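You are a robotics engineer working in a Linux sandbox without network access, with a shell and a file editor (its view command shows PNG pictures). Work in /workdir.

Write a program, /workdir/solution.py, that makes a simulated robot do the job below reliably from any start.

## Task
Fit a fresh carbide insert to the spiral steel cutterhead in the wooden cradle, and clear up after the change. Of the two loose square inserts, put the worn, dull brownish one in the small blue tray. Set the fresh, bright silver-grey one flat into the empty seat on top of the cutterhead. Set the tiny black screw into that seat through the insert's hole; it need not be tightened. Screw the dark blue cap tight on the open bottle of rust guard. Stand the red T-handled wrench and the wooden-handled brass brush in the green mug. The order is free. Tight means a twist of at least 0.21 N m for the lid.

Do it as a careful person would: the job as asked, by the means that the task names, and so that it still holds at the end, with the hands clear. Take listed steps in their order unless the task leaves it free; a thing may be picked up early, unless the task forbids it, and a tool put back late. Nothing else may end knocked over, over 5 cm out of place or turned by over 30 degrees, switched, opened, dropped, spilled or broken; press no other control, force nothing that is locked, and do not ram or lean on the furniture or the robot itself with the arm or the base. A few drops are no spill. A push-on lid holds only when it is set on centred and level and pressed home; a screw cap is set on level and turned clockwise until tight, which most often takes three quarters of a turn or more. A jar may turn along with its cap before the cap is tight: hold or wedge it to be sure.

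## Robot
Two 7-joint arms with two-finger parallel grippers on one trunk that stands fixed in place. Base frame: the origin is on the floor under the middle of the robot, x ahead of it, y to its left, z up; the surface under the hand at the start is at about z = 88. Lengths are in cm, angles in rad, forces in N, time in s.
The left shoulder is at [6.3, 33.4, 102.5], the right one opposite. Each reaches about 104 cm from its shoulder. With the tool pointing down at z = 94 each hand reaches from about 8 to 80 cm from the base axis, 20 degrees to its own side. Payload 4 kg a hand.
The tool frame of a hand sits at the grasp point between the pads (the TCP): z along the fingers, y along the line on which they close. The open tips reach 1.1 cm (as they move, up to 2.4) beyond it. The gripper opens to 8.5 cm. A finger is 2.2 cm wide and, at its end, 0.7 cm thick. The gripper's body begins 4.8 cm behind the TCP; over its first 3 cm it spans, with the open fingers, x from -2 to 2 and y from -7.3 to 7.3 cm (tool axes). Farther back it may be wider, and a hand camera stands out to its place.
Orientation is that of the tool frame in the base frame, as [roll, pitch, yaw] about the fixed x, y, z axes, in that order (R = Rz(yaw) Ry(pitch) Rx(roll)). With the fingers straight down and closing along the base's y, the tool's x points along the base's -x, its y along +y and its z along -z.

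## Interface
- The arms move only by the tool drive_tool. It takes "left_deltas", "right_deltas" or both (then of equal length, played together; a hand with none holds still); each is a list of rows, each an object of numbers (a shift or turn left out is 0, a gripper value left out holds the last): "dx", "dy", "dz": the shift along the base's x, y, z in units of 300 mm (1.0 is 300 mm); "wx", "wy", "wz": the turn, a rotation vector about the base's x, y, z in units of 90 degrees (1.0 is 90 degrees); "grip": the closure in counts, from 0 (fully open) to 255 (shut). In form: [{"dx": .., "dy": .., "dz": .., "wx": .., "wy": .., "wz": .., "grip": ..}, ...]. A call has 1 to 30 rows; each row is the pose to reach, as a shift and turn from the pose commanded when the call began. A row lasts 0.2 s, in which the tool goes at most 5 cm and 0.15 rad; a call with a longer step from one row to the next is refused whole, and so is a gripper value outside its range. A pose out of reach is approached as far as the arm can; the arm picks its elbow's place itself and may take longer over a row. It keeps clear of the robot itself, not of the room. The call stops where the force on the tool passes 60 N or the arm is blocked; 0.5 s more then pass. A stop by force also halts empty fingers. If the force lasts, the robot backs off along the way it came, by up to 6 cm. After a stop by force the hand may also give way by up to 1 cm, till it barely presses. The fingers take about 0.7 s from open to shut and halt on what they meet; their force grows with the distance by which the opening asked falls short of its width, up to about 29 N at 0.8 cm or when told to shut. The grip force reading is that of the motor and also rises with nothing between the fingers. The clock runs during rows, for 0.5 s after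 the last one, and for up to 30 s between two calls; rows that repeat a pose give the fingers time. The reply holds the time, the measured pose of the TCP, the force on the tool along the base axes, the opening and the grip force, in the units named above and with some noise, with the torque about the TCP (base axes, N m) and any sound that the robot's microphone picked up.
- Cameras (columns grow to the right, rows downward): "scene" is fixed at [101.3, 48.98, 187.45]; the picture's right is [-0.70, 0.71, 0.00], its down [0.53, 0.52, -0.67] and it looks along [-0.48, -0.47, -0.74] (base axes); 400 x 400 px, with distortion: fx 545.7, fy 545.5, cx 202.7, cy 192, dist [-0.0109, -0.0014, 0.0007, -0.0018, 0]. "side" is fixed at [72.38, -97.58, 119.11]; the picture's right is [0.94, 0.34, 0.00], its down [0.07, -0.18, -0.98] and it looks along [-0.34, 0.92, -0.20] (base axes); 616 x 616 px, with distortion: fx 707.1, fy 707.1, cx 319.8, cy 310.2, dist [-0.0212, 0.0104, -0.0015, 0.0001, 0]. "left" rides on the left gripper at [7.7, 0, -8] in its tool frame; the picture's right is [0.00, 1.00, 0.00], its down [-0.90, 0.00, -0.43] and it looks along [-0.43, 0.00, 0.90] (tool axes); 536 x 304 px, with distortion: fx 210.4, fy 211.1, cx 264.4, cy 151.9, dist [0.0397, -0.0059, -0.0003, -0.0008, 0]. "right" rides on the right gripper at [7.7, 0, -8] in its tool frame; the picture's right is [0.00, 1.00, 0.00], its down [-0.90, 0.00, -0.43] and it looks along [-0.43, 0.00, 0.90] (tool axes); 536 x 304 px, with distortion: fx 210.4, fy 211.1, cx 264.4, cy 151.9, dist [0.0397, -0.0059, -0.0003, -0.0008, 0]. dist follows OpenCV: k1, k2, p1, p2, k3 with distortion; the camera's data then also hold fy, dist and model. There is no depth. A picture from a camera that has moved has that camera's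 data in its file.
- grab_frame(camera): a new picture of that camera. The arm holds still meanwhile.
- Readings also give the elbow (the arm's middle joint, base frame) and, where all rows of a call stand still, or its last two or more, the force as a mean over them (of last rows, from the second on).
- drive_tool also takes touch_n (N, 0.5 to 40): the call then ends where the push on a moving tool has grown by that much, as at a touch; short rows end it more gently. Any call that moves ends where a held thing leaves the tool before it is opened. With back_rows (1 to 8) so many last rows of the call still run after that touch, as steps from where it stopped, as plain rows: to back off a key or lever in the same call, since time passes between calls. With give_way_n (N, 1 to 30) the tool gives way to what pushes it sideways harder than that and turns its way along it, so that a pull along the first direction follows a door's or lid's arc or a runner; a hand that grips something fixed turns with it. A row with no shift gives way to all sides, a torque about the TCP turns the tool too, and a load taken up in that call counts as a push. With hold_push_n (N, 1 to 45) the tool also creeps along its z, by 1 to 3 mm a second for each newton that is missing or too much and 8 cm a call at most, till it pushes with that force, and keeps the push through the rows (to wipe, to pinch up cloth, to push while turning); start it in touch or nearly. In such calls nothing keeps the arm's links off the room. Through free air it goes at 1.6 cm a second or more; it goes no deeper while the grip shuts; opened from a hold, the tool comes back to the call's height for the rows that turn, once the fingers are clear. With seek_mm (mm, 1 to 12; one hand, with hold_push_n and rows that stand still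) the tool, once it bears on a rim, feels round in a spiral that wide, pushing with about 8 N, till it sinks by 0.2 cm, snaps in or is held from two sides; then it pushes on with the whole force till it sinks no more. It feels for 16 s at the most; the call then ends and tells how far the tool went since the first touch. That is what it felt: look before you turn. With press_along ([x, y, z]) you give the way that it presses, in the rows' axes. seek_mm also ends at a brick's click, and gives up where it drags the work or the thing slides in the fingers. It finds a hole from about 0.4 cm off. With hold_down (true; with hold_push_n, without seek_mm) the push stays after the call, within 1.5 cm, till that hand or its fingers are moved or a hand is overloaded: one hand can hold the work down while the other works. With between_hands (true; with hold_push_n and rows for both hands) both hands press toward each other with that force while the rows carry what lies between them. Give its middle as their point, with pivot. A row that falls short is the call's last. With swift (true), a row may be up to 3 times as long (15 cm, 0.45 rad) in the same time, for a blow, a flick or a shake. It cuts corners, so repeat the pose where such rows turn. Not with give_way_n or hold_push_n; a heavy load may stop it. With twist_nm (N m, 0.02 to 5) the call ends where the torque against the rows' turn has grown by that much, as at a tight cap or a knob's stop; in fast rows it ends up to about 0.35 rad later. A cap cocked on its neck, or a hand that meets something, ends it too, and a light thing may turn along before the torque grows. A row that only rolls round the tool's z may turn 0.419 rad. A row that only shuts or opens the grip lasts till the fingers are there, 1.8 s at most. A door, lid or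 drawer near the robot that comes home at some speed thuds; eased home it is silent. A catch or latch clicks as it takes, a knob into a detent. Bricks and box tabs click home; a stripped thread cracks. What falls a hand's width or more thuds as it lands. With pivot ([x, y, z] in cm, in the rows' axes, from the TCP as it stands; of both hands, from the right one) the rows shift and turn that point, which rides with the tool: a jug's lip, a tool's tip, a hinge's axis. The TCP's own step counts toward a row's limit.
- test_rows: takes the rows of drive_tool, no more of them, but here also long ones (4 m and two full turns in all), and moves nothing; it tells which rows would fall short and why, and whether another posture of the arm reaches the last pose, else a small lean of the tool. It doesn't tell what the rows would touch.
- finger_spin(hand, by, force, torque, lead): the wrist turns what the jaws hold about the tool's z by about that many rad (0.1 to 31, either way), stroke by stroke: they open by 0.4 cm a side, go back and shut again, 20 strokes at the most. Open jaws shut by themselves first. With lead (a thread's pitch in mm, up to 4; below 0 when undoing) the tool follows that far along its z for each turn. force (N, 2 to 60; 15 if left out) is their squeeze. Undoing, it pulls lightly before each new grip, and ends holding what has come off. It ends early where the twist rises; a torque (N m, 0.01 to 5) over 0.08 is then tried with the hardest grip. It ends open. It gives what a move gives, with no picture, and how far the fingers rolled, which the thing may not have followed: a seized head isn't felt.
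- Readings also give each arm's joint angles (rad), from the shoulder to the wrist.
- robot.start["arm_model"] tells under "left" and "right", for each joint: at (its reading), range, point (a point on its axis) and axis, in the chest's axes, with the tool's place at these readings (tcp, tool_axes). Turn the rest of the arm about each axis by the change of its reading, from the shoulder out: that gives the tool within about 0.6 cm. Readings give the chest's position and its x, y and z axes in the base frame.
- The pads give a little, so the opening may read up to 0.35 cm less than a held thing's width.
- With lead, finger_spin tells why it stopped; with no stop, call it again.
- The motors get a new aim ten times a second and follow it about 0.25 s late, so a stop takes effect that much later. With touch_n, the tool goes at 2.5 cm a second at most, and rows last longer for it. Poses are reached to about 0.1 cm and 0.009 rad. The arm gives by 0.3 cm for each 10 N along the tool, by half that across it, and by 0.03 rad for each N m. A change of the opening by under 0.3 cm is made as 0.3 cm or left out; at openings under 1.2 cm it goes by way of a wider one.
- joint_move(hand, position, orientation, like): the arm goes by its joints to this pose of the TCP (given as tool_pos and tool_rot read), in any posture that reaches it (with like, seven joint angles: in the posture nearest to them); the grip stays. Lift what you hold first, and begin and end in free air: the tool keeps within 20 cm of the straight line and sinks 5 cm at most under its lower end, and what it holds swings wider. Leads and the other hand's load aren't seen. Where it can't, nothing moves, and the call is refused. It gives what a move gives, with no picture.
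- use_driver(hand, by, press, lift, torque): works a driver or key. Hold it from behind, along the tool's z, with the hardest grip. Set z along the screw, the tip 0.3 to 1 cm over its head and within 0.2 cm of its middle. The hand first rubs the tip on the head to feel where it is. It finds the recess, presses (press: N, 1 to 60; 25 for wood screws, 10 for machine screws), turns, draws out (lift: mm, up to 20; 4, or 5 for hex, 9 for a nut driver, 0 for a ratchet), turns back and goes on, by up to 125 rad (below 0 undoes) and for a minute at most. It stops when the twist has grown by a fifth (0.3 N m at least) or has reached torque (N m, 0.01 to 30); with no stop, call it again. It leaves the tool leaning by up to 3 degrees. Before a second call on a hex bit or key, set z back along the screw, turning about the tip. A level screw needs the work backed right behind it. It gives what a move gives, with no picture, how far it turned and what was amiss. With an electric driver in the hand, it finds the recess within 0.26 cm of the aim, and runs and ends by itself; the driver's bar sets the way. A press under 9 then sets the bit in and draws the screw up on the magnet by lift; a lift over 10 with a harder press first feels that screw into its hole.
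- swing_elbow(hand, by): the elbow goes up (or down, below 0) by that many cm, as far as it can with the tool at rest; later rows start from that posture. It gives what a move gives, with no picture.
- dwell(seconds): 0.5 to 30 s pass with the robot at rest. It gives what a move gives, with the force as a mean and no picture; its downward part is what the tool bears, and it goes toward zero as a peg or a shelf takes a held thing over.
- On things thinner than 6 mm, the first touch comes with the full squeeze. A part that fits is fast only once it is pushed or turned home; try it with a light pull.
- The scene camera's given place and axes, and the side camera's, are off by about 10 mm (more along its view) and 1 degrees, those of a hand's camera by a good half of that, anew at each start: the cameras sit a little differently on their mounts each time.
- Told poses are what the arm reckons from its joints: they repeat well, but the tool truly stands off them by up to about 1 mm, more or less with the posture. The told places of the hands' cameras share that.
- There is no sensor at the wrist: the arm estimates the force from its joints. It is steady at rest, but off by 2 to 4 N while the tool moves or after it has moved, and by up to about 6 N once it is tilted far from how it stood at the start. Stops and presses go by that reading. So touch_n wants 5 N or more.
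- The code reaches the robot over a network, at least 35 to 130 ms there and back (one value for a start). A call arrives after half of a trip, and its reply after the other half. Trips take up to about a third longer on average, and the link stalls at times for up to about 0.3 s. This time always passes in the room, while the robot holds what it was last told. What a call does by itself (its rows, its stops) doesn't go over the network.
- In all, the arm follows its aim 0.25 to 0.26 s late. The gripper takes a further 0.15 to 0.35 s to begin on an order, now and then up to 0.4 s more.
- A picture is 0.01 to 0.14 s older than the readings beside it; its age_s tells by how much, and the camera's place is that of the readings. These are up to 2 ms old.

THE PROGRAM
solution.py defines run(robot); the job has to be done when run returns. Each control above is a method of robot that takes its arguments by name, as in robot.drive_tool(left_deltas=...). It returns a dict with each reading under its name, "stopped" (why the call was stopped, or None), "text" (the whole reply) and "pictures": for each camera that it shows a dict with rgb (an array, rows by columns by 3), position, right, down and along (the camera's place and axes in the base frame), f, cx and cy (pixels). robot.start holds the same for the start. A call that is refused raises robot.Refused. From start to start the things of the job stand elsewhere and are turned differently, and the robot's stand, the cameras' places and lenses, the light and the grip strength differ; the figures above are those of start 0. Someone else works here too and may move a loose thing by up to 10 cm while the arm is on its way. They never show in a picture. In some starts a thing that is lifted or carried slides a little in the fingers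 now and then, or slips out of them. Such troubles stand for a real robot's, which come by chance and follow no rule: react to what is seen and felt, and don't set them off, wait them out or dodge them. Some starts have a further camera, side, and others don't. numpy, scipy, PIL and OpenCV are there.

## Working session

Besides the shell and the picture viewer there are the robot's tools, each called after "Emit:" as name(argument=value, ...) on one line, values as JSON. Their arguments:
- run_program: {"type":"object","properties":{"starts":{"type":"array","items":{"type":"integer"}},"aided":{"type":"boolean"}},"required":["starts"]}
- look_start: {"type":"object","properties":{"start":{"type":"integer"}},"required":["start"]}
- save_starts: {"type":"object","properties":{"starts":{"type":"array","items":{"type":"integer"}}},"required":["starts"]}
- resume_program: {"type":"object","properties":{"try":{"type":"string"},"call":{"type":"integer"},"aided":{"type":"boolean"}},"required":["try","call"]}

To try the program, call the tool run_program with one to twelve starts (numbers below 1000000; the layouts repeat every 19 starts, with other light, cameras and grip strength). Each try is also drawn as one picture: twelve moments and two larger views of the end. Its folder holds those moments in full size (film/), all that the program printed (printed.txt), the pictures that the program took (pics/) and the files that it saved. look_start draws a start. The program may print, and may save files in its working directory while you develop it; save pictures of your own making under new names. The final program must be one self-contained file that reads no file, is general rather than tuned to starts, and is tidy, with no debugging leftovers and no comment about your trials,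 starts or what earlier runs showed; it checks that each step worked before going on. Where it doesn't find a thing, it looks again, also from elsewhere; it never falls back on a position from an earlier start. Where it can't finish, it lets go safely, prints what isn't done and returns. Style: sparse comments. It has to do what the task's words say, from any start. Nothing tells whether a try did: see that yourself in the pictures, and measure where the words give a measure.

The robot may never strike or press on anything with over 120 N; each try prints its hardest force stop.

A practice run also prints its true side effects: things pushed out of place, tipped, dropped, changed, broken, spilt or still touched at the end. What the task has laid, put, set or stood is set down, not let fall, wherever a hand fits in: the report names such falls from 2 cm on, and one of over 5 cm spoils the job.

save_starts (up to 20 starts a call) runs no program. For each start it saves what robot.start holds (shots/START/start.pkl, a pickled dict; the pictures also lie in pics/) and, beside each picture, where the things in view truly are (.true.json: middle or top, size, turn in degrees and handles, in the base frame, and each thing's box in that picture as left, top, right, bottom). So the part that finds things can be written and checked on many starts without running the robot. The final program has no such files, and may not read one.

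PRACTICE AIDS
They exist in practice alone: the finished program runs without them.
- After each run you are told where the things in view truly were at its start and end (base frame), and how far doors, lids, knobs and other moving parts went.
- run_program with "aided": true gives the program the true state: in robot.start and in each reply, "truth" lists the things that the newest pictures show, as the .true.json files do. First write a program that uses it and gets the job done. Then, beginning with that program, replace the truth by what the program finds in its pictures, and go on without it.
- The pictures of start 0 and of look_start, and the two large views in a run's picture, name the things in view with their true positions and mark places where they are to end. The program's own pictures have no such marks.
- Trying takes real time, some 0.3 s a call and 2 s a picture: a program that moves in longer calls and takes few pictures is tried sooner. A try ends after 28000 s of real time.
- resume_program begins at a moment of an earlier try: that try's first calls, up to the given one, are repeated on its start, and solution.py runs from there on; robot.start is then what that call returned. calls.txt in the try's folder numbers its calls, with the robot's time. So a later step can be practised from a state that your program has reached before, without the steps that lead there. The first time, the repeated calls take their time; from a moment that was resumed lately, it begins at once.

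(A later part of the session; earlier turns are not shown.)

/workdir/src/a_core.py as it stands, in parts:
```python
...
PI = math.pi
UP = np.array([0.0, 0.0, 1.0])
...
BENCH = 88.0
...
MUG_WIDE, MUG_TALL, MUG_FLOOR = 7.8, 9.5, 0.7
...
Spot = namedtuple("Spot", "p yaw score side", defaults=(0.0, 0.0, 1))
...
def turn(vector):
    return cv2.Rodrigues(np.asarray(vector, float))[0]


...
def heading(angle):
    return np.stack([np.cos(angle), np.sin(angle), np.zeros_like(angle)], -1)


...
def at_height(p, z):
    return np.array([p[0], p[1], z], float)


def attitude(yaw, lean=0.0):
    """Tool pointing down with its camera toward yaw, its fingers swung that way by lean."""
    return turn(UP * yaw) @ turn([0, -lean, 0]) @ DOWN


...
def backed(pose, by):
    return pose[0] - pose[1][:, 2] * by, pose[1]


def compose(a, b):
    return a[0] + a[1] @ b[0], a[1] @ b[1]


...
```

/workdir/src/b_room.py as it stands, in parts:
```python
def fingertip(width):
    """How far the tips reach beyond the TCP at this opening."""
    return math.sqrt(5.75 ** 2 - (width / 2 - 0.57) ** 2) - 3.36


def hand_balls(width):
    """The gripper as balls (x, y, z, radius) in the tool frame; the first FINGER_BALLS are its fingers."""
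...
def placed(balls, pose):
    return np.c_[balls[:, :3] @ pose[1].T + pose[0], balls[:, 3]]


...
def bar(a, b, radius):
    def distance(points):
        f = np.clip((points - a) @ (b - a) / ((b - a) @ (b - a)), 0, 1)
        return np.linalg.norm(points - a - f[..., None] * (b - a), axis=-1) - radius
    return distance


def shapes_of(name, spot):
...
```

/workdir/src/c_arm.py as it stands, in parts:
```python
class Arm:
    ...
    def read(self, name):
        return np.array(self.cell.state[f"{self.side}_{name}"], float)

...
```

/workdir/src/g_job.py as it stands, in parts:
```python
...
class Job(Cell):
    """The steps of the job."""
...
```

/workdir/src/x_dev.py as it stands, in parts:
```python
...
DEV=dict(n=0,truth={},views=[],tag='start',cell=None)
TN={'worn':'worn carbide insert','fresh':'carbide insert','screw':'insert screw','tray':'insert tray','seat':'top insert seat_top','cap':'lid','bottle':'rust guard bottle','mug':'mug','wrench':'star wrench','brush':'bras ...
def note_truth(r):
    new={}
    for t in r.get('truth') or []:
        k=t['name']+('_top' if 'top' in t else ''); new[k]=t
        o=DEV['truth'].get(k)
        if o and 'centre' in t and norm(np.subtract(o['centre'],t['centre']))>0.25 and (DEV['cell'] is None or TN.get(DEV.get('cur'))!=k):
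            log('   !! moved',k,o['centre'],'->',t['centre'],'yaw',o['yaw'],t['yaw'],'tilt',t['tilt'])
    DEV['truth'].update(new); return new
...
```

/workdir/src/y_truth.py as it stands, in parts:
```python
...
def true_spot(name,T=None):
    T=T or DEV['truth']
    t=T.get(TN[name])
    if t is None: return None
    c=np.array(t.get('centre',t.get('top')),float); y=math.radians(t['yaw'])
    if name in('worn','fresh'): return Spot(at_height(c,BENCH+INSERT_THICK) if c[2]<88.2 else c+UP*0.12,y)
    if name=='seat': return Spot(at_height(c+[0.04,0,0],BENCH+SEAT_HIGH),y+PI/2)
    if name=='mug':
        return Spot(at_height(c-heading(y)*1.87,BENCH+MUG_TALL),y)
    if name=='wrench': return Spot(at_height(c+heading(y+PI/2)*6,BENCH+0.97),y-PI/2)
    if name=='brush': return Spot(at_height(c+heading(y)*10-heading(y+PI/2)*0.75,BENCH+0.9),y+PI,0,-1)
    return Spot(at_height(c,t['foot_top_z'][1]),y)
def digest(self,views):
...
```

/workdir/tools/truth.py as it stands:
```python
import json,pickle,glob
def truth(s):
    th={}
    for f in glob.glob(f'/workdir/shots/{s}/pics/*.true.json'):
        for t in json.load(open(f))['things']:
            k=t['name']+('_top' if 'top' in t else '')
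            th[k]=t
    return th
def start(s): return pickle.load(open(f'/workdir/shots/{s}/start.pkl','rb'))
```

```bash
cd /workdir; cat runs/018_start0/log.txt | cut -c1-330
```

```text
   !! moved bench dog [68.4, 11.9, 89.1] -> [69.2, -4.1, 89.1] yaw -10.0 5.0 tilt 86
   !! moved bench dog [69.2, -4.1, 89.1] -> [68.4, 11.9, 89.1] yaw 5.0 -10.0 tilt 86
  reset right [-0.19  0.21  0.02  0.99 -0.01  1.94  0.01]
  reset left [-0.19  0.21  0.03  1.   -0.01  1.94  0.01]
   !! moved bench chisel [60.9, 35.4, 89.1] -> [65.5, 35.4, 89.1] yaw 180.0 178.0 tilt 4
   !! moved bench chisel [65.5, 35.4, 89.1] -> [60.9, 35.4, 89.1] yaw 178.0 180.0 tilt 4
   !! moved bench chisel [65.5, 35.4, 89.1] -> [60.9, 35.4, 89.1] yaw 178.0 180.0 tilt 4
   !! moved bench chisel [60.9, 35.4, 89.1] -> [65.5, 35.4, 89.1] yaw 180.0 178.0 tilt 4
   !! moved bench chisel [65.5, 35.4, 89.1] -> [60.9, 35.4, 89.1] yaw 178.0 180.0 tilt 4
   !! moved bench chisel [65.5, 35.4, 89.1] -> [60.9, 35.4, 89.1] yaw 178.0 180.0 tilt 4
   !! moved bench dog [69.2, -4.1, 89.1] -> [68.4, 11.9, 89.1] yaw 5.0 -10.0 tilt 86
   !! moved bench chisel [60.9, 35.4, 89.1] -> [65.5, 35.4, 89.1] yaw 180.0 178.0 tilt 4
   !! moved bench chisel [65.5, 35.4, 89.1] -> [60.9, 35.4, 89.1] yaw 178.0 180.0 tilt 4
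   !! moved bench dog [68.4, 11.9, 89.1] -> [69.2, -4.1, 89.1] yaw -10.0 5.0 tilt 86
   !! moved bench dog [68.4, 11.9, 89.1] -> [69.2, -4.1, 89.1] yaw -10.0 5.0 tilt 86
   !! moved bench dog [68.4, 11.9, 89.1] -> [69.2, -4.1, 89.1] yaw -10.0 5.0 tilt 86
   !! moved bench dog [68.4, 11.9, 89.1] -> [69.2, -4.1, 89.1] yaw -10.0 5.0 tilt 86
   !! moved bench dog [68.4, 11.9, 89.1] -> [69.2, -4.1, 89.1] yaw -10.0 5.0 tilt 86
   !! moved bench dog [69.2, -4.1, 89.1] -> [68.4, 11.9, 89.1] yaw 5.0 -10.0 tilt 86
   !! moved bench dog [68.4, 11.9, 89.1] -> [69.2, -4.1, 89.1] yaw -10.0 5.0 tilt 86
== step cap #34 t 65.4
   !! moved bench dog [68.4, 11.9, 89.1] -> [69.2, -4.1, 89.1] yaw -10.0 5.0 tilt 86
  plan cap right 0.86 True [ 30.  -25.   90.4] yaw -90 lean 0 cpu 0.16
  in hand cap [0.01 0.01 1.83] tilt 0 open 2.92 28.6
  took right #43 t 80.4 [ 30.   -24.99  93.43] F [-1.4 -1.5 -2.4] open 2.92 28.6
  reset left [-0.17  0.21  0.04  0.99 -0.01  1.94  0.01]
  hold [ 35.7 -49.   95. ] yaw -90 lean 66
  holding left #53 t 98.8 [ 35.78 -48.98  94.92] F [-1.7 -0.8 -0.2] open 5.65 28.8
  in hand cap [0.   0.06 1.79] tilt 0 open 2.92 28.6
   # 59 drive_tool 105.5 ['stopped in row 14 (right hand): touch']
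  feel True right #59 t 105.5 [ 35.76 -49.   105.95] F [-1.2  0.   0.6] open 2.92 28.6
   # 60 finger_spin 143.4 ['fingers rolled: 4.241', 'strokes: 4', 'stopped: the twist at the wrist rose to the torque asked for']
   result cap {'centre': [35.7, -48.9, 103.9], 'yaw': -47.0, 'tilt': 0, 'foot_top_z': [103.1, 104.7]}
== step worn #65 t 150.4
   !! moved bench dog [68.4, 11.9, 89.1] -> [69.2, -4.1, 89.1] yaw -10.0 5.0 tilt 86
  plan worn right 1.55 True [ 44.7 -28.6  90.4] yaw 27 lean 0 cpu 0.13
   # 73 drive_tool 167.4 ['stopped in row 11 (right hand): touch']
  feel True right #73 t 167.4 [ 44.67 -28.58  90.35] F [ 1.3 -1.2 -1. ] open 2.31 0.0
  squeezed right #77 t 174.5 [ 44.72 -28.48  90.36] F [-0.5  0.2  5.6] open 1.47 5.5
  in hand worn [-0.08  0.03  2.2 ] tilt 0 open 1.47 5.8
  took right #79 t 176.7 [ 44.65 -28.63  93.1 ] F [ 0.2  0.8 -1.4] open 1.47 5.8
   !! moved bench dog [69.2, -4.1, 89.1] -> [68.4, 11.9, 89.1] yaw 5.0 -10.0 tilt 86
   !! moved bench dog [68.4, 11.9, 89.1] -> [69.2, -4.1, 89.1] yaw -10.0 5.0 tilt 86
   !! moved bench dog [68.4, 11.9, 89.1] -> [69.2, -4.1, 89.1] yaw -10.0 5.0 tilt 86
  in hand worn [-0.24 -0.01  2.18] tilt 1 open 1.47 5.9
   !! moved bench dog [68.4, 11.9, 89.1] -> [69.2, -4.1, 89.1] yaw -10.0 5.0 tilt 86
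   !! moved bench dog [68.4, 11.9, 89.1] -> [69.2, -4.1, 89.1] yaw -10.0 5.0 tilt 86
   # 84 drive_tool 186.3 ['stopped in row 13 (right hand): touch']
  feel True right #84 t 186.3 [ 50.5  -13.38  90.75] F [-0.6 -1.1 -1.1] open 1.47 6.0
   !! moved bench dog [68.4, 11.9, 89.1] -> [69.2, -4.1, 89.1] yaw -10.0 5.0 tilt 86
   !! moved bench dog [68.4, 11.9, 89.1] -> [69.2, -4.1, 89.1] yaw -10.0 5.0 tilt 86
   !! moved bench dog [68.4, 11.9, 89.1] -> [69.2, -4.1, 89.1] yaw -10.0 5.0 tilt 86
   result worn {'centre': [50.5, -13.2, 88.5], 'yaw': -80.0, 'tilt': 0, 'foot_top_z': [88.4, 88.6]}
== step fresh #87 t 189.9
   !! moved bench dog [68.4, 11.9, 89.1] -> [69.2, -4.1, 89.1] yaw -10.0 5.0 tilt 86
  plan fresh right 1.53 True [ 44.2 -38.1  90.4] yaw 96 lean 0 cpu 0.1
   # 96 drive_tool 205.2 ['stopped in row 10 (right hand): touch']
  feel True right #96 t 205.2 [ 44.23 -38.06  90.35] F [-0.3  0.2 -0.9] open 2.29 0.0
   # 104 drive_tool 220.4 ['stopped in row 4 (right hand): the held thing left the tool; the commanded pose is now the measured one']
  squeezed right #108 t 226.4 [ 44.21 -38.05  90.4 ] F [ 0.5 -0.7  4.5] open 1.47 8.3
  in hand fresh [-0.    0.11  2.27] tilt 0 open 1.47 8.0
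  took right #110 t 228.4 [ 44.2  -38.11  93.17] F [-0.4  0.5 -2.2] open 1.47 8.0
   !! moved bench dog [68.4, 11.9, 89.1] -> [69.2, -4.1, 89.1] yaw -10.0 5.0 tilt 86
   !! moved bench dog [69.2, -4.1, 89.1] -> [68.4, 11.9, 89.1] yaw 5.0 -10.0 tilt 86
   !! moved bench dog [69.2, -4.1, 89.1] -> [68.4, 11.9, 89.1] yaw 5.0 -10.0 tilt 86
   !! moved bench dog [69.2, -4.1, 89.1] -> [68.4, 11.9, 89.1] yaw 5.0 -10.0 tilt 86
   !! moved bench dog [69.2, -4.1, 89.1] -> [68.4, 11.9, 89.1] yaw 5.0 -10.0 tilt 86
   !! moved bench dog [69.2, -4.1, 89.1] -> [68.4, 11.9, 89.1] yaw 5.0 -10.0 tilt 86
  in hand fresh [-0.08  0.01  2.18] tilt 0 open 1.47 8.7
   !! moved bench dog [69.2, -4.1, 89.1] -> [68.4, 11.9, 89.1] yaw 5.0 -10.0 tilt 86
   !! moved bench dog [69.2, -4.1, 89.1] -> [68.4, 11.9, 89.1] yaw 5.0 -10.0 tilt 86
   !! moved bench dog [69.2, -4.1, 89.1] -> [68.4, 11.9, 89.1] yaw 5.0 -10.0 tilt 86
   !! moved bench dog [69.2, -4.1, 89.1] -> [68.4, 11.9, 89.1] yaw 5.0 -10.0 tilt 86
   # 120 drive_tool 244.7 ['stopped in row 11 (right hand): touch']
  feel True right #120 t 244.7 [52.99  6.91 97.75] F [-0.9 -1.5  1. ] open 1.47 8.5
   !! moved bench dog [69.2, -4.1, 89.1] -> [68.4, 11.9, 89.1] yaw 5.0 -10.0 tilt 86
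   !! moved bench dog [69.2, -4.1, 89.1] -> [68.4, 11.9, 89.1] yaw 5.0 -10.0 tilt 86
   !! moved bench dog [69.2, -4.1, 89.1] -> [68.4, 11.9, 89.1] yaw 5.0 -10.0 tilt 86
   result fresh {'centre': [53.0, 7.0, 95.4], 'yaw': -108.0, 'tilt': 0, 'foot_top_z': [95.2, 95.5]}
== step screw #123 t 247.9
   !! moved bench dog [69.2, -4.1, 89.1] -> [68.4, 11.9, 89.1] yaw 5.0 -10.0 tilt 86
  plan screw right 1.53 True [ 46.1 -19.1  90.4] yaw -114 lean 0 cpu 0.1
  squeezed right #134 t 262.8 [ 46.13 -19.12  90.71] F [ 0.4 -0.4 -1.4] open 0.97 1.2
  in hand screw [0.03 0.   2.27] tilt 0 open 0.97 0.3
  took right #136 t 264.8 [ 46.11 -19.17  93.37] F [ 1.5  1.7 -2.6] open 0.97 0.3
   !! moved bench dog [69.2, -4.1, 89.1] -> [68.4, 11.9, 89.1] yaw 5.0 -10.0 tilt 86
   !! moved bench dog [69.2, -4.1, 89.1] -> [68.4, 11.9, 89.1] yaw 5.0 -10.0 tilt 86
   !! moved bench dog [69.2, -4.1, 89.1] -> [68.4, 11.9, 89.1] yaw 5.0 -10.0 tilt 86
   !! moved bench dog [69.2, -4.1, 89.1] -> [68.4, 11.9, 89.1] yaw 5.0 -10.0 tilt 86
   !! moved bench dog [69.2, -4.1, 89.1] -> [68.4, 11.9, 89.1] yaw 5.0 -10.0 tilt 86
  in hand screw [ 0.05 -0.03  2.24] tilt 1 open 0.97 1.4
   !! moved bench dog [69.2, -4.1, 89.1] -> [68.4, 11.9, 89.1] yaw 5.0 -10.0 tilt 86
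   !! moved bench dog [69.2, -4.1, 89.1] -> [68.4, 11.9, 89.1] yaw 5.0 -10.0 tilt 86
   # 143 drive_tool 273.6 ['stopped in row 11 (right hand): touch']
  feel True right #143 t 273.6 [52.97  7.01 97.84] F [-1.1  1.1  1. ] open 0.92 1.3
   !! moved bench dog [69.2, -4.1, 89.1] -> [68.4, 11.9, 89.1] yaw 5.0 -10.0 tilt 86
   !! moved bench dog [69.2, -4.1, 89.1] -> [68.4, 11.9, 89.1] yaw 5.0 -10.0 tilt 86
   !! moved bench dog [69.2, -4.1, 89.1] -> [68.4, 11.9, 89.1] yaw 5.0 -10.0 tilt 86
   result screw {'centre': [52.9, 7.0, 95.6], 'yaw': 146.0, 'tilt': 0, 'foot_top_z': [95.2, 96.0]}
== step wrench #146 t 276.8
   !! moved bench dog [69.2, -4.1, 89.1] -> [68.4, 11.9, 89.1] yaw 5.0 -10.0 tilt 86
   !! moved bench dog [69.2, -4.1, 89.1] -> [68.4, 11.9, 89.1] yaw 5.0 -10.0 tilt 86
   !! moved bench dog [68.4, 11.9, 89.1] -> [69.2, -4.1, 89.1] yaw -10.0 5.0 tilt 86
   !! moved bench dog [68.4, 11.9, 89.1] -> [69.2, -4.1, 89.1] yaw -10.0 5.0 tilt 86
   !! moved bench dog [68.4, 11.9, 89.1] -> [69.2, -4.1, 89.1] yaw -10.0 5.0 tilt 86
  plan wrench right -0.15 True [ 63.7 -15.2  90.9] yaw -41 lean 33 cpu 0.57
   !! moved bench dog [68.4, 11.9, 89.1] -> [69.2, -4.1, 89.1] yaw -10.0 5.0 tilt 86
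   !! moved bench dog [68.4, 11.9, 89.1] -> [69.2, -4.1, 89.1] yaw -10.0 5.0 tilt 86
   !! moved bench dog [68.4, 11.9, 89.1] -> [69.2, -4.1, 89.1] yaw -10.0 5.0 tilt 86
   !! moved bench dog [68.4, 11.9, 89.1] -> [69.2, -4.1, 89.1] yaw -10.0 5.0 tilt 86
  in hand wrench off [-0.02 -0.14  0.04] tilt 1 open 0.53
  took right #155 t 289.4 [ 63.71 -15.26  93.93] F [-0.8  0.8 -1.4] open 0.53 26.9
   !! moved bench dog [68.4, 11.9, 89.1] -> [69.2, -4.1, 89.1] yaw -10.0 5.0 tilt 86
  in hand wrench off [-0.02 -0.14  0.04] tilt 1 open 0.53
   !! moved bench dog [68.4, 11.9, 89.1] -> [69.2, -4.1, 89.1] yaw -10.0 5.0 tilt 86
   !! moved bench dog [69.2, -4.1, 89.1] -> [68.4, 11.9, 89.1] yaw 5.0 -10.0 tilt 86
   !! moved bench dog [69.2, -4.1, 89.1] -> [68.4, 11.9, 89.1] yaw 5.0 -10.0 tilt 86
  in hand wrench off [-0.01 -0.04 -0.03] tilt 68 open 0.53
   !! moved bench dog [69.2, -4.1, 89.1] -> [68.4, 11.9, 89.1] yaw 5.0 -10.0 tilt 86
   !! moved bench dog [69.2, -4.1, 89.1] -> [68.4, 11.9, 89.1] yaw 5.0 -10.0 tilt 86
   # 161 drive_tool 299.7 ['stopped in row 10 (right hand): touch']
  feel True right #161 t 299.7 [34.16  3.14 97.29] F [ 0.8 -3.  -0.7] open 0.53 26.7
   !! moved bench dog [69.2, -4.1, 89.1] -> [68.4, 11.9, 89.1] yaw 5.0 -10.0 tilt 86
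   !! moved bench dog [69.2, -4.1, 89.1] -> [68.4, 11.9, 89.1] yaw 5.0 -10.0 tilt 86
   !! moved bench dog [68.4, 11.9, 89.1] -> [69.2, -4.1, 89.1] yaw -10.0 5.0 tilt 86
   !! moved bench dog [68.4, 11.9, 89.1] -> [69.2, -4.1, 89.1] yaw -10.0 5.0 tilt 86
   wrench {'name': 'star wrench', 'centre': [33.4, 4.3, 94.3], 'size': [8.0, 12.0, 2.0], 'yaw': -140.0, 'tilt': 58, 'foot_top_z': [88.6, 99.9]} mug [33.76  3.88 97.5 ]
   result wrench {'centre': [33.4, 4.3, 94.3], 'yaw': -140.0, 'tilt': 58, 'foot_top_z': [88.6, 99.9]}
== step brush #167 t 308.7
  reset right [-0.17  0.21  0.04  1.   -0.    1.94  0.01]
   !! moved bench dog [68.4, 11.9, 89.1] -> [69.2, -4.1, 89.1] yaw -10.0 5.0 tilt 86
   !! moved bench chisel [65.5, 35.4, 89.1] -> [60.9, 35.4, 89.1] yaw 178.0 180.0 tilt 4
   !! moved bench dog [69.2, -4.1, 89.1] -> [68.4, 11.9, 89.1] yaw 5.0 -10.0 tilt 86
   !! moved bench dog [69.2, -4.1, 89.1] -> [68.4, 11.9, 89.1] yaw 5.0 -10.0 tilt 86
   !! moved bench dog [69.2, -4.1, 89.1] -> [68.4, 11.9, 89.1] yaw 5.0 -10.0 tilt 86
  plan brush left -0.44 True [60.5 12.  91. ] yaw -85 lean 21 cpu 0.51
   !! moved bench dog [69.2, -4.1, 89.1] -> [68.4, 11.9, 89.1] yaw 5.0 -10.0 tilt 86
   !! moved bench dog [69.2, -4.1, 89.1] -> [68.4, 11.9, 89.1] yaw 5.0 -10.0 tilt 86
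   !! moved bench dog [69.2, -4.1, 89.1] -> [68.4, 11.9, 89.1] yaw 5.0 -10.0 tilt 86
   !! moved bench dog [69.2, -4.1, 89.1] -> [68.4, 11.9, 89.1] yaw 5.0 -10.0 tilt 86
  in hand brush off [-0.06  0.07 -0.05] tilt 80 open 1.2
  took left #179 t 330.2 [60.48 12.08 93.92] F [ 0.7 -0.3 -0.5] open 1.2 28.5
   !! moved bench dog [69.2, -4.1, 89.1] -> [68.4, 11.9, 89.1] yaw 5.0 -10.0 tilt 86
  in hand brush off [-0.06  0.07 -0.05] tilt 80 open 1.2
   !! moved bench dog [69.2, -4.1, 89.1] -> [68.4, 11.9, 89.1] yaw 5.0 -10.0 tilt 86
   !! moved bench dog [69.2, -4.1, 89.1] -> [68.4, 11.9, 89.1] yaw 5.0 -10.0 tilt 86
   !! moved bench dog [69.2, -4.1, 89.1] -> [68.4, 11.9, 89.1] yaw 5.0 -10.0 tilt 86
   !! moved bench dog [69.2, -4.1, 89.1] -> [68.4, 11.9, 89.1] yaw 5.0 -10.0 tilt 86
   !! moved bench dog [69.2, -4.1, 89.1] -> [68.4, 11.9, 89.1] yaw 5.0 -10.0 tilt 86
   !! moved bench dog [69.2, -4.1, 89.1] -> [68.4, 11.9, 89.1] yaw 5.0 -10.0 tilt 86
  feel False left #186 t 339.8 [60.53 12.12 91.23] F [-1.3  0.   4.4] open 1.2 28.4
   !! moved bench dog [69.2, -4.1, 89.1] -> [68.4, 11.9, 89.1] yaw 5.0 -10.0 tilt 86
   !! moved bench dog [69.2, -4.1, 89.1] -> [68.4, 11.9, 89.1] yaw 5.0 -10.0 tilt 86
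== step brush #188 t 343.6
   !! moved bench dog [69.2, -4.1, 89.1] -> [68.4, 11.9, 89.1] yaw 5.0 -10.0 tilt 86
   !! moved bench dog [69.2, -4.1, 89.1] -> [68.4, 11.9, 89.1] yaw 5.0 -10.0 tilt 86
   !! moved bench dog [69.2, -4.1, 89.1] -> [68.4, 11.9, 89.1] yaw 5.0 -10.0 tilt 86
   !! moved bench dog [69.2, -4.1, 89.1] -> [68.4, 11.9, 89.1] yaw 5.0 -10.0 tilt 86
   !! moved bench dog [69.2, -4.1, 89.1] -> [68.4, 11.9, 89.1] yaw 5.0 -10.0 tilt 86
   !! moved bench dog [69.2, -4.1, 89.1] -> [68.4, 11.9, 89.1] yaw 5.0 -10.0 tilt 86
  plan brush left -0.44 True [60.4 12.1 91. ] yaw -85 lean 21 cpu 0.42
   !! moved bench dog [69.2, -4.1, 89.1] -> [68.4, 11.9, 89.1] yaw 5.0 -10.0 tilt 86
   !! moved bench dog [69.2, -4.1, 89.1] -> [68.4, 11.9, 89.1] yaw 5.0 -10.0 tilt 86
   !! moved bench dog [69.2, -4.1, 89.1] -> [68.4, 11.9, 89.1] yaw 5.0 -10.0 tilt 86
   !! moved bench dog [69.2, -4.1, 89.1] -> [68.4, 11.9, 89.1] yaw 5.0 -10.0 tilt 86
  in hand brush off [-0.1  -0.05  0.01] tilt 81 open 1.24
  took left #198 t 353.3 [60.37 12.15 94.01] F [ 0.8  0.2 -0.4] open 1.24 28.3
   !! moved bench dog [69.2, -4.1, 89.1] -> [68.4, 11.9, 89.1] yaw 5.0 -10.0 tilt 86
  in hand brush off [-0.1  -0.05  0.01] tilt 81 open 1.24
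   !! moved bench dog [69.2, -4.1, 89.1] -> [68.4, 11.9, 89.1] yaw 5.0 -10.0 tilt 86
   !! moved bench dog [69.2, -4.1, 89.1] -> [68.4, 11.9, 89.1] yaw 5.0 -10.0 tilt 86
   !! moved bench dog [69.2, -4.1, 89.1] -> [68.4, 11.9, 89.1] yaw 5.0 -10.0 tilt 86
   !! moved bench dog [69.2, -4.1, 89.1] -> [68.4, 11.9, 89.1] yaw 5.0 -10.0 tilt 86
   !! moved bench dog [69.2, -4.1, 89.1] -> [68.4, 11.9, 89.1] yaw 5.0 -10.0 tilt 86
   !! moved bench dog [69.2, -4.1, 89.1] -> [68.4, 11.9, 89.1] yaw 5.0 -10.0 tilt 86
  feel False left #205 t 362.6 [60.41 12.05 91.12] F [-0.2 -1.5  4.4] open 1.2 28.9
   !! moved bench dog [69.2, -4.1, 89.1] -> [68.4, 11.9, 89.1] yaw 5.0 -10.0 tilt 86
   !! moved bench dog [69.2, -4.1, 89.1] -> [68.4, 11.9, 89.1] yaw 5.0 -10.0 tilt 86
== step brush #207 t 366.4
   !! moved bench dog [69.2, -4.1, 89.1] -> [68.4, 11.9, 89.1] yaw 5.0 -10.0 tilt 86
   !! moved bench dog [69.2, -4.1, 89.1] -> [68.4, 11.9, 89.1] yaw 5.0 -10.0 tilt 86
   !! moved bench dog [69.2, -4.1, 89.1] -> [68.4, 11.9, 89.1] yaw 5.0 -10.0 tilt 86
   !! moved bench dog [69.2, -4.1, 89.1] -> [68.4, 11.9, 89.1] yaw 5.0 -10.0 tilt 86
   !! moved bench dog [69.2, -4.1, 89.1] -> [68.4, 11.9, 89.1] yaw 5.0 -10.0 tilt 86
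   !! moved bench dog [69.2, -4.1, 89.1] -> [68.4, 11.9, 89.1] yaw 5.0 -10.0 tilt 86
  plan brush left -0.44 True [60.3 12.1 91. ] yaw -85 lean 21 cpu 0.44
   !! moved bench dog [69.2, -4.1, 89.1] -> [68.4, 11.9, 89.1] yaw 5.0 -10.0 tilt 86
   !! moved bench dog [69.2, -4.1, 89.1] -> [68.4, 11.9, 89.1] yaw 5.0 -10.0 tilt 86
   !! moved bench dog [69.2, -4.1, 89.1] -> [68.4, 11.9, 89.1] yaw 5.0 -10.0 tilt 86
   !! moved bench dog [69.2, -4.1, 89.1] -> [68.4, 11.9, 89.1] yaw 5.0 -10.0 tilt 86
  in hand brush off [0.01 0.04 0.08] tilt 80 open 1.2
  took left #217 t 376.1 [60.36 12.18 94.12] F [-0.2  0.  -0.4] open 1.2 28.8
   !! moved bench dog [69.2, -4.1, 89.1] -> [68.4, 11.9, 89.1] yaw 5.0 -10.0 tilt 86
  in hand brush off [0.01 0.04 0.08] tilt 80 open 1.2
   !! moved bench dog [69.2, -4.1, 89.1] -> [68.4, 11.9, 89.1] yaw 5.0 -10.0 tilt 86
   !! moved bench dog [69.2, -4.1, 89.1] -> [68.4, 11.9, 89.1] yaw 5.0 -10.0 tilt 86
   !! moved bench dog [69.2, -4.1, 89.1] -> [68.4, 11.9, 89.1] yaw 5.0 -10.0 tilt 86
   !! moved bench dog [69.2, -4.1, 89.1] -> [68.4, 11.9, 89.1] yaw 5.0 -10.0 tilt 86
   !! moved bench dog [69.2, -4.1, 89.1] -> [68.4, 11.9, 89.1] yaw 5.0 -10.0 tilt 86
   !! moved bench dog [69.2, -4.1, 89.1] -> [68.4, 11.9, 89.1] yaw 5.0 -10.0 tilt 86
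   # 224 drive_tool 385.9 ['stopped in row 10 (left hand): touch']
  feel True left #224 t 385.9 [60.27 12.1  91.07] F [ 0.1 -0.4  1. ] open 1.2 28.5
   !! moved bench dog [69.2, -4.1, 89.1] -> [68.4, 11.9, 89.1] yaw 5.0 -10.0 tilt 86
   !! moved bench dog [69.2, -4.1, 89.1] -> [68.4, 11.9, 89.1] yaw 5.0 -10.0 tilt 86
   !! moved bench dog [69.2, -4.1, 89.1] -> [68.4, 11.9, 89.1] yaw 5.0 -10.0 tilt 86
end # 228 t 395.7 cpu 4.61 views 61
```

View /workdir/runs/018_start0/film.png

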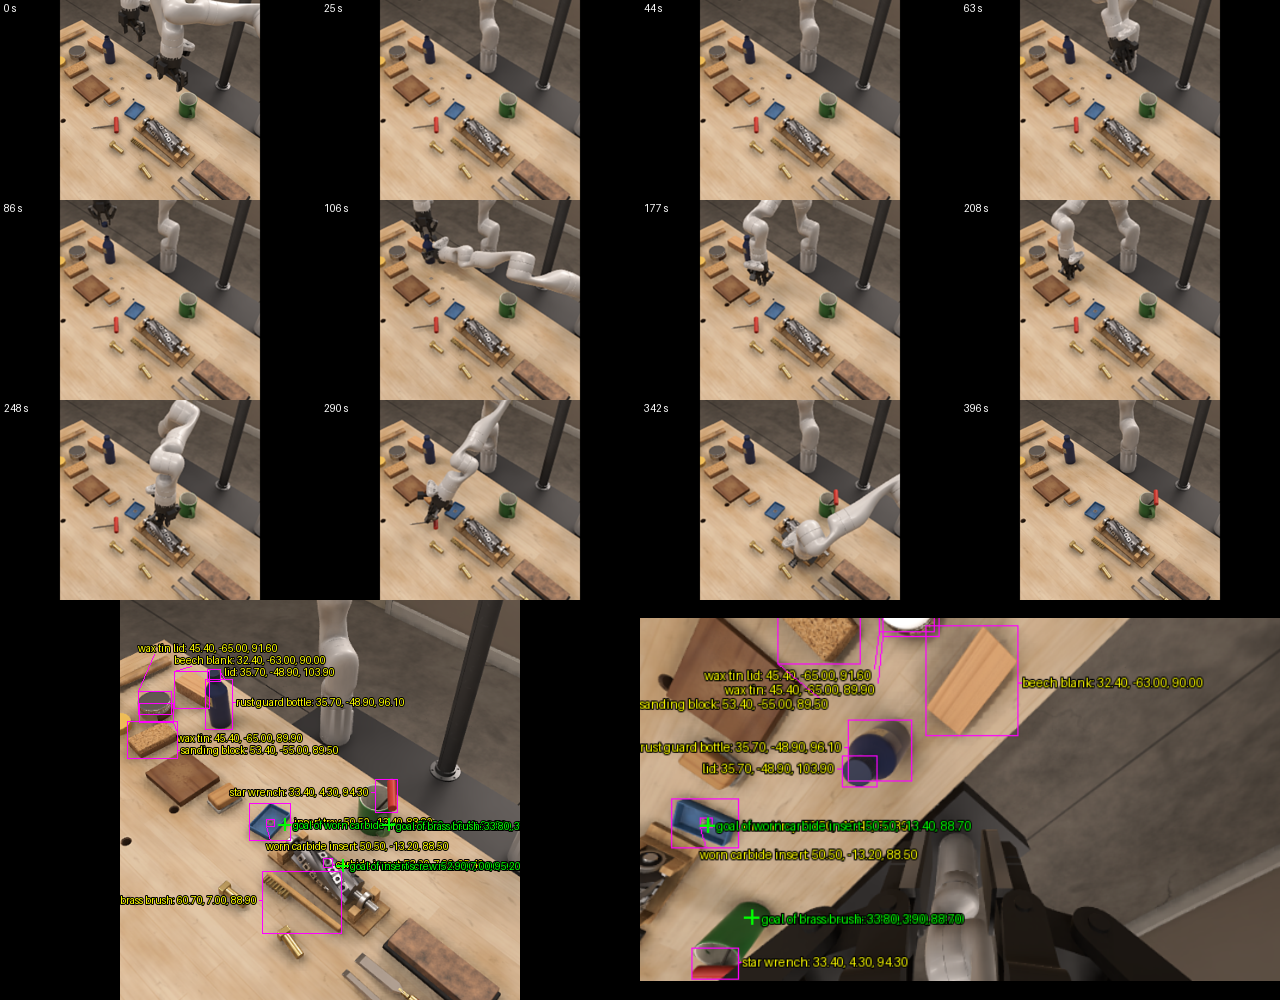

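```bash
cd /workdir; python3 - <<'E'
p='/workdir/src/x_dev.py'; s=open(p).read()
s=s.replace("""        k=t['name']+('_top' if 'top' in t else ''); new[k]=t
""","""        k=t['name']+('_top' if 'top' in t else '')
        if t['name'] in ('bench dog','bench chisel'): k+='%d,%d'%(round(t['centre'][0]/3),round(t['centre'][1]/3))
        new[k]=t
""")
open(p,'w').write(s)
p='/workdir/src/y_truth.py'; s=open(p).read()
s=s.replace("""    t=T.get(TN[name])
""","""    t=T.get(TN[name])
    if name=='mug' and t is None:
        t=T['mug_top']; return Spot(at_height(t['top'],BENCH+MUG_TALL),math.radians(t['yaw']))
""")
open(p,'w').write(s)
E
cat > tools/off.py <<'E'
# offline planning harness
from dev import *
import truth as TR
os.chdir('/tmp')
for f in ('x_dev','y_truth'): exec(compile(open(f'/workdir/src/{f}.py').read(),f,'exec'))
class Fake:
    class Refused(Exception): pass
def job(s):
    r=Fake(); r.start=TR.start(s); DEV['truth']=TR.truth(s)
    j=Job(r); j.digest(None); return j
E
cat > tools/t4.py <<'E'
from off import *
mug=Spot(np.array([0,0,97.5]),PI/2); sh=shapes_of('mug',mug)[0]
res=[]
for s_ in (7.0,7.5,7.9):
  for tilt in (0.3,0.45,0.55,0.7):
    R=turn([0,tilt,0])@attitude(0)
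    corners = np.array([(x, y, fingertip(0.55) - 0.4) for x in (-0.7, 0.7) for y in (-1, 1)]) * [1, 1.7, 1]
    low=(corners@R[2]).min()-0.4
    grip=np.array([s_,0,0])+R[:,2]*(0.2-0.97-low)/R[2,2],R
    hb=placed(hand_balls(1.6),grip)
    own=(bar(np.array([11,-4,0.]),np.array([11,4,0.]),1)(hb[:,:3])-hb[:,3]).min()
    out=[]
    for lean in (0.1,0.2,0.3):
        b=[]
        for foot in np.arange(-1.5,2.5,0.25):
            up=np.array([UP,np.cross(-heading(0.),UP),-heading(0.)]).T
            fr=np.array([-foot,0,88.7]),turn([0,lean,0])@up
            pose=compose(fr,grip)
            c=min((sh(B[:,:3])-B[:,3]).min() for B in [placed(hand_balls(1.6),backed(pose,k)) for k in (0,1,2,3)])
            b.append((round(c,2),float(foot)))
        c,f=max(b); out.append('lean %.1f foot %5.2f clear %5.2f final %2.0f'%(lean,f,c,math.degrees(math.atan((3.18+f)/8.8))))
    print(s_,tilt,'own %.2f'%own,' | '.join(out))
E
cd tools; python3 t4.py
```

```text
7.0 0.3 own 1.70 lean 0.1 foot  1.00 clear -0.72 final 25 | lean 0.2 foot  1.75 clear -0.66 final 29 | lean 0.3 foot  0.25 clear -0.66 final 21
7.0 0.45 own 1.41 lean 0.1 foot -1.50 clear -0.64 final 11 | lean 0.2 foot -1.00 clear -0.33 final 14 | lean 0.3 foot  0.00 clear -0.11 final 20
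7.0 0.55 own 1.14 lean 0.1 foot -1.50 clear -0.26 final 11 | lean 0.2 foot -0.75 clear  0.11 final 15 | lean 0.3 foot  0.25 clear  0.29 final 21
7.0 0.7 own 0.73 lean 0.1 foot -1.25 clear  0.32 final 12 | lean 0.2 foot -0.50 clear  0.44 final 17 | lean 0.3 foot  0.50 clear  0.57 final 23
7.5 0.3 own 1.25 lean 0.1 foot  2.00 clear -0.61 final 30 | lean 0.2 foot -0.75 clear -0.51 final 15 | lean 0.3 foot -0.25 clear -0.28 final 18
7.5 0.45 own 1.01 lean 0.1 foot -1.50 clear -0.34 final 11 | lean 0.2 foot -0.75 clear  0.05 final 15 | lean 0.3 foot  0.25 clear  0.29 final 21
7.5 0.55 own 0.82 lean 0.1 foot -1.50 clear  0.16 final 11 | lean 0.2 foot -0.50 clear  0.35 final 17 | lean 0.3 foot  0.50 clear  0.44 final 23
7.5 0.7 own 0.42 lean 0.1 foot -1.00 clear  0.46 final 14 | lean 0.2 foot  0.00 clear  0.66 final 20 | lean 0.3 foot  1.00 clear  0.80 final 25
7.9 0.3 own 0.87 lean 0.1 foot -1.50 clear -0.47 final 11 | lean 0.2 foot -1.00 clear -0.19 final 14 | lean 0.3 foot  0.00 clear -0.02 final 20
7.9 0.45 own 0.67 lean 0.1 foot -1.50 clear  0.00 final 11 | lean 0.2 foot -0.50 clear  0.28 final 17 | lean 0.3 foot  0.50 clear  0.38 final 23
7.9 0.55 own 0.50 lean 0.1 foot -1.25 clear  0.35 final 12 | lean 0.2 foot -0.25 clear  0.50 final 18 | lean 0.3 foot  0.75 clear  0.62 final 24
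7.9 0.7 own 0.22 lean 0.1 foot -0.75 clear  0.69 final 15 | lean 0.2 foot  0.25 clear  0.93 final 21 | lean 0.3 foot  1.25 clear  1.06 final 27
```

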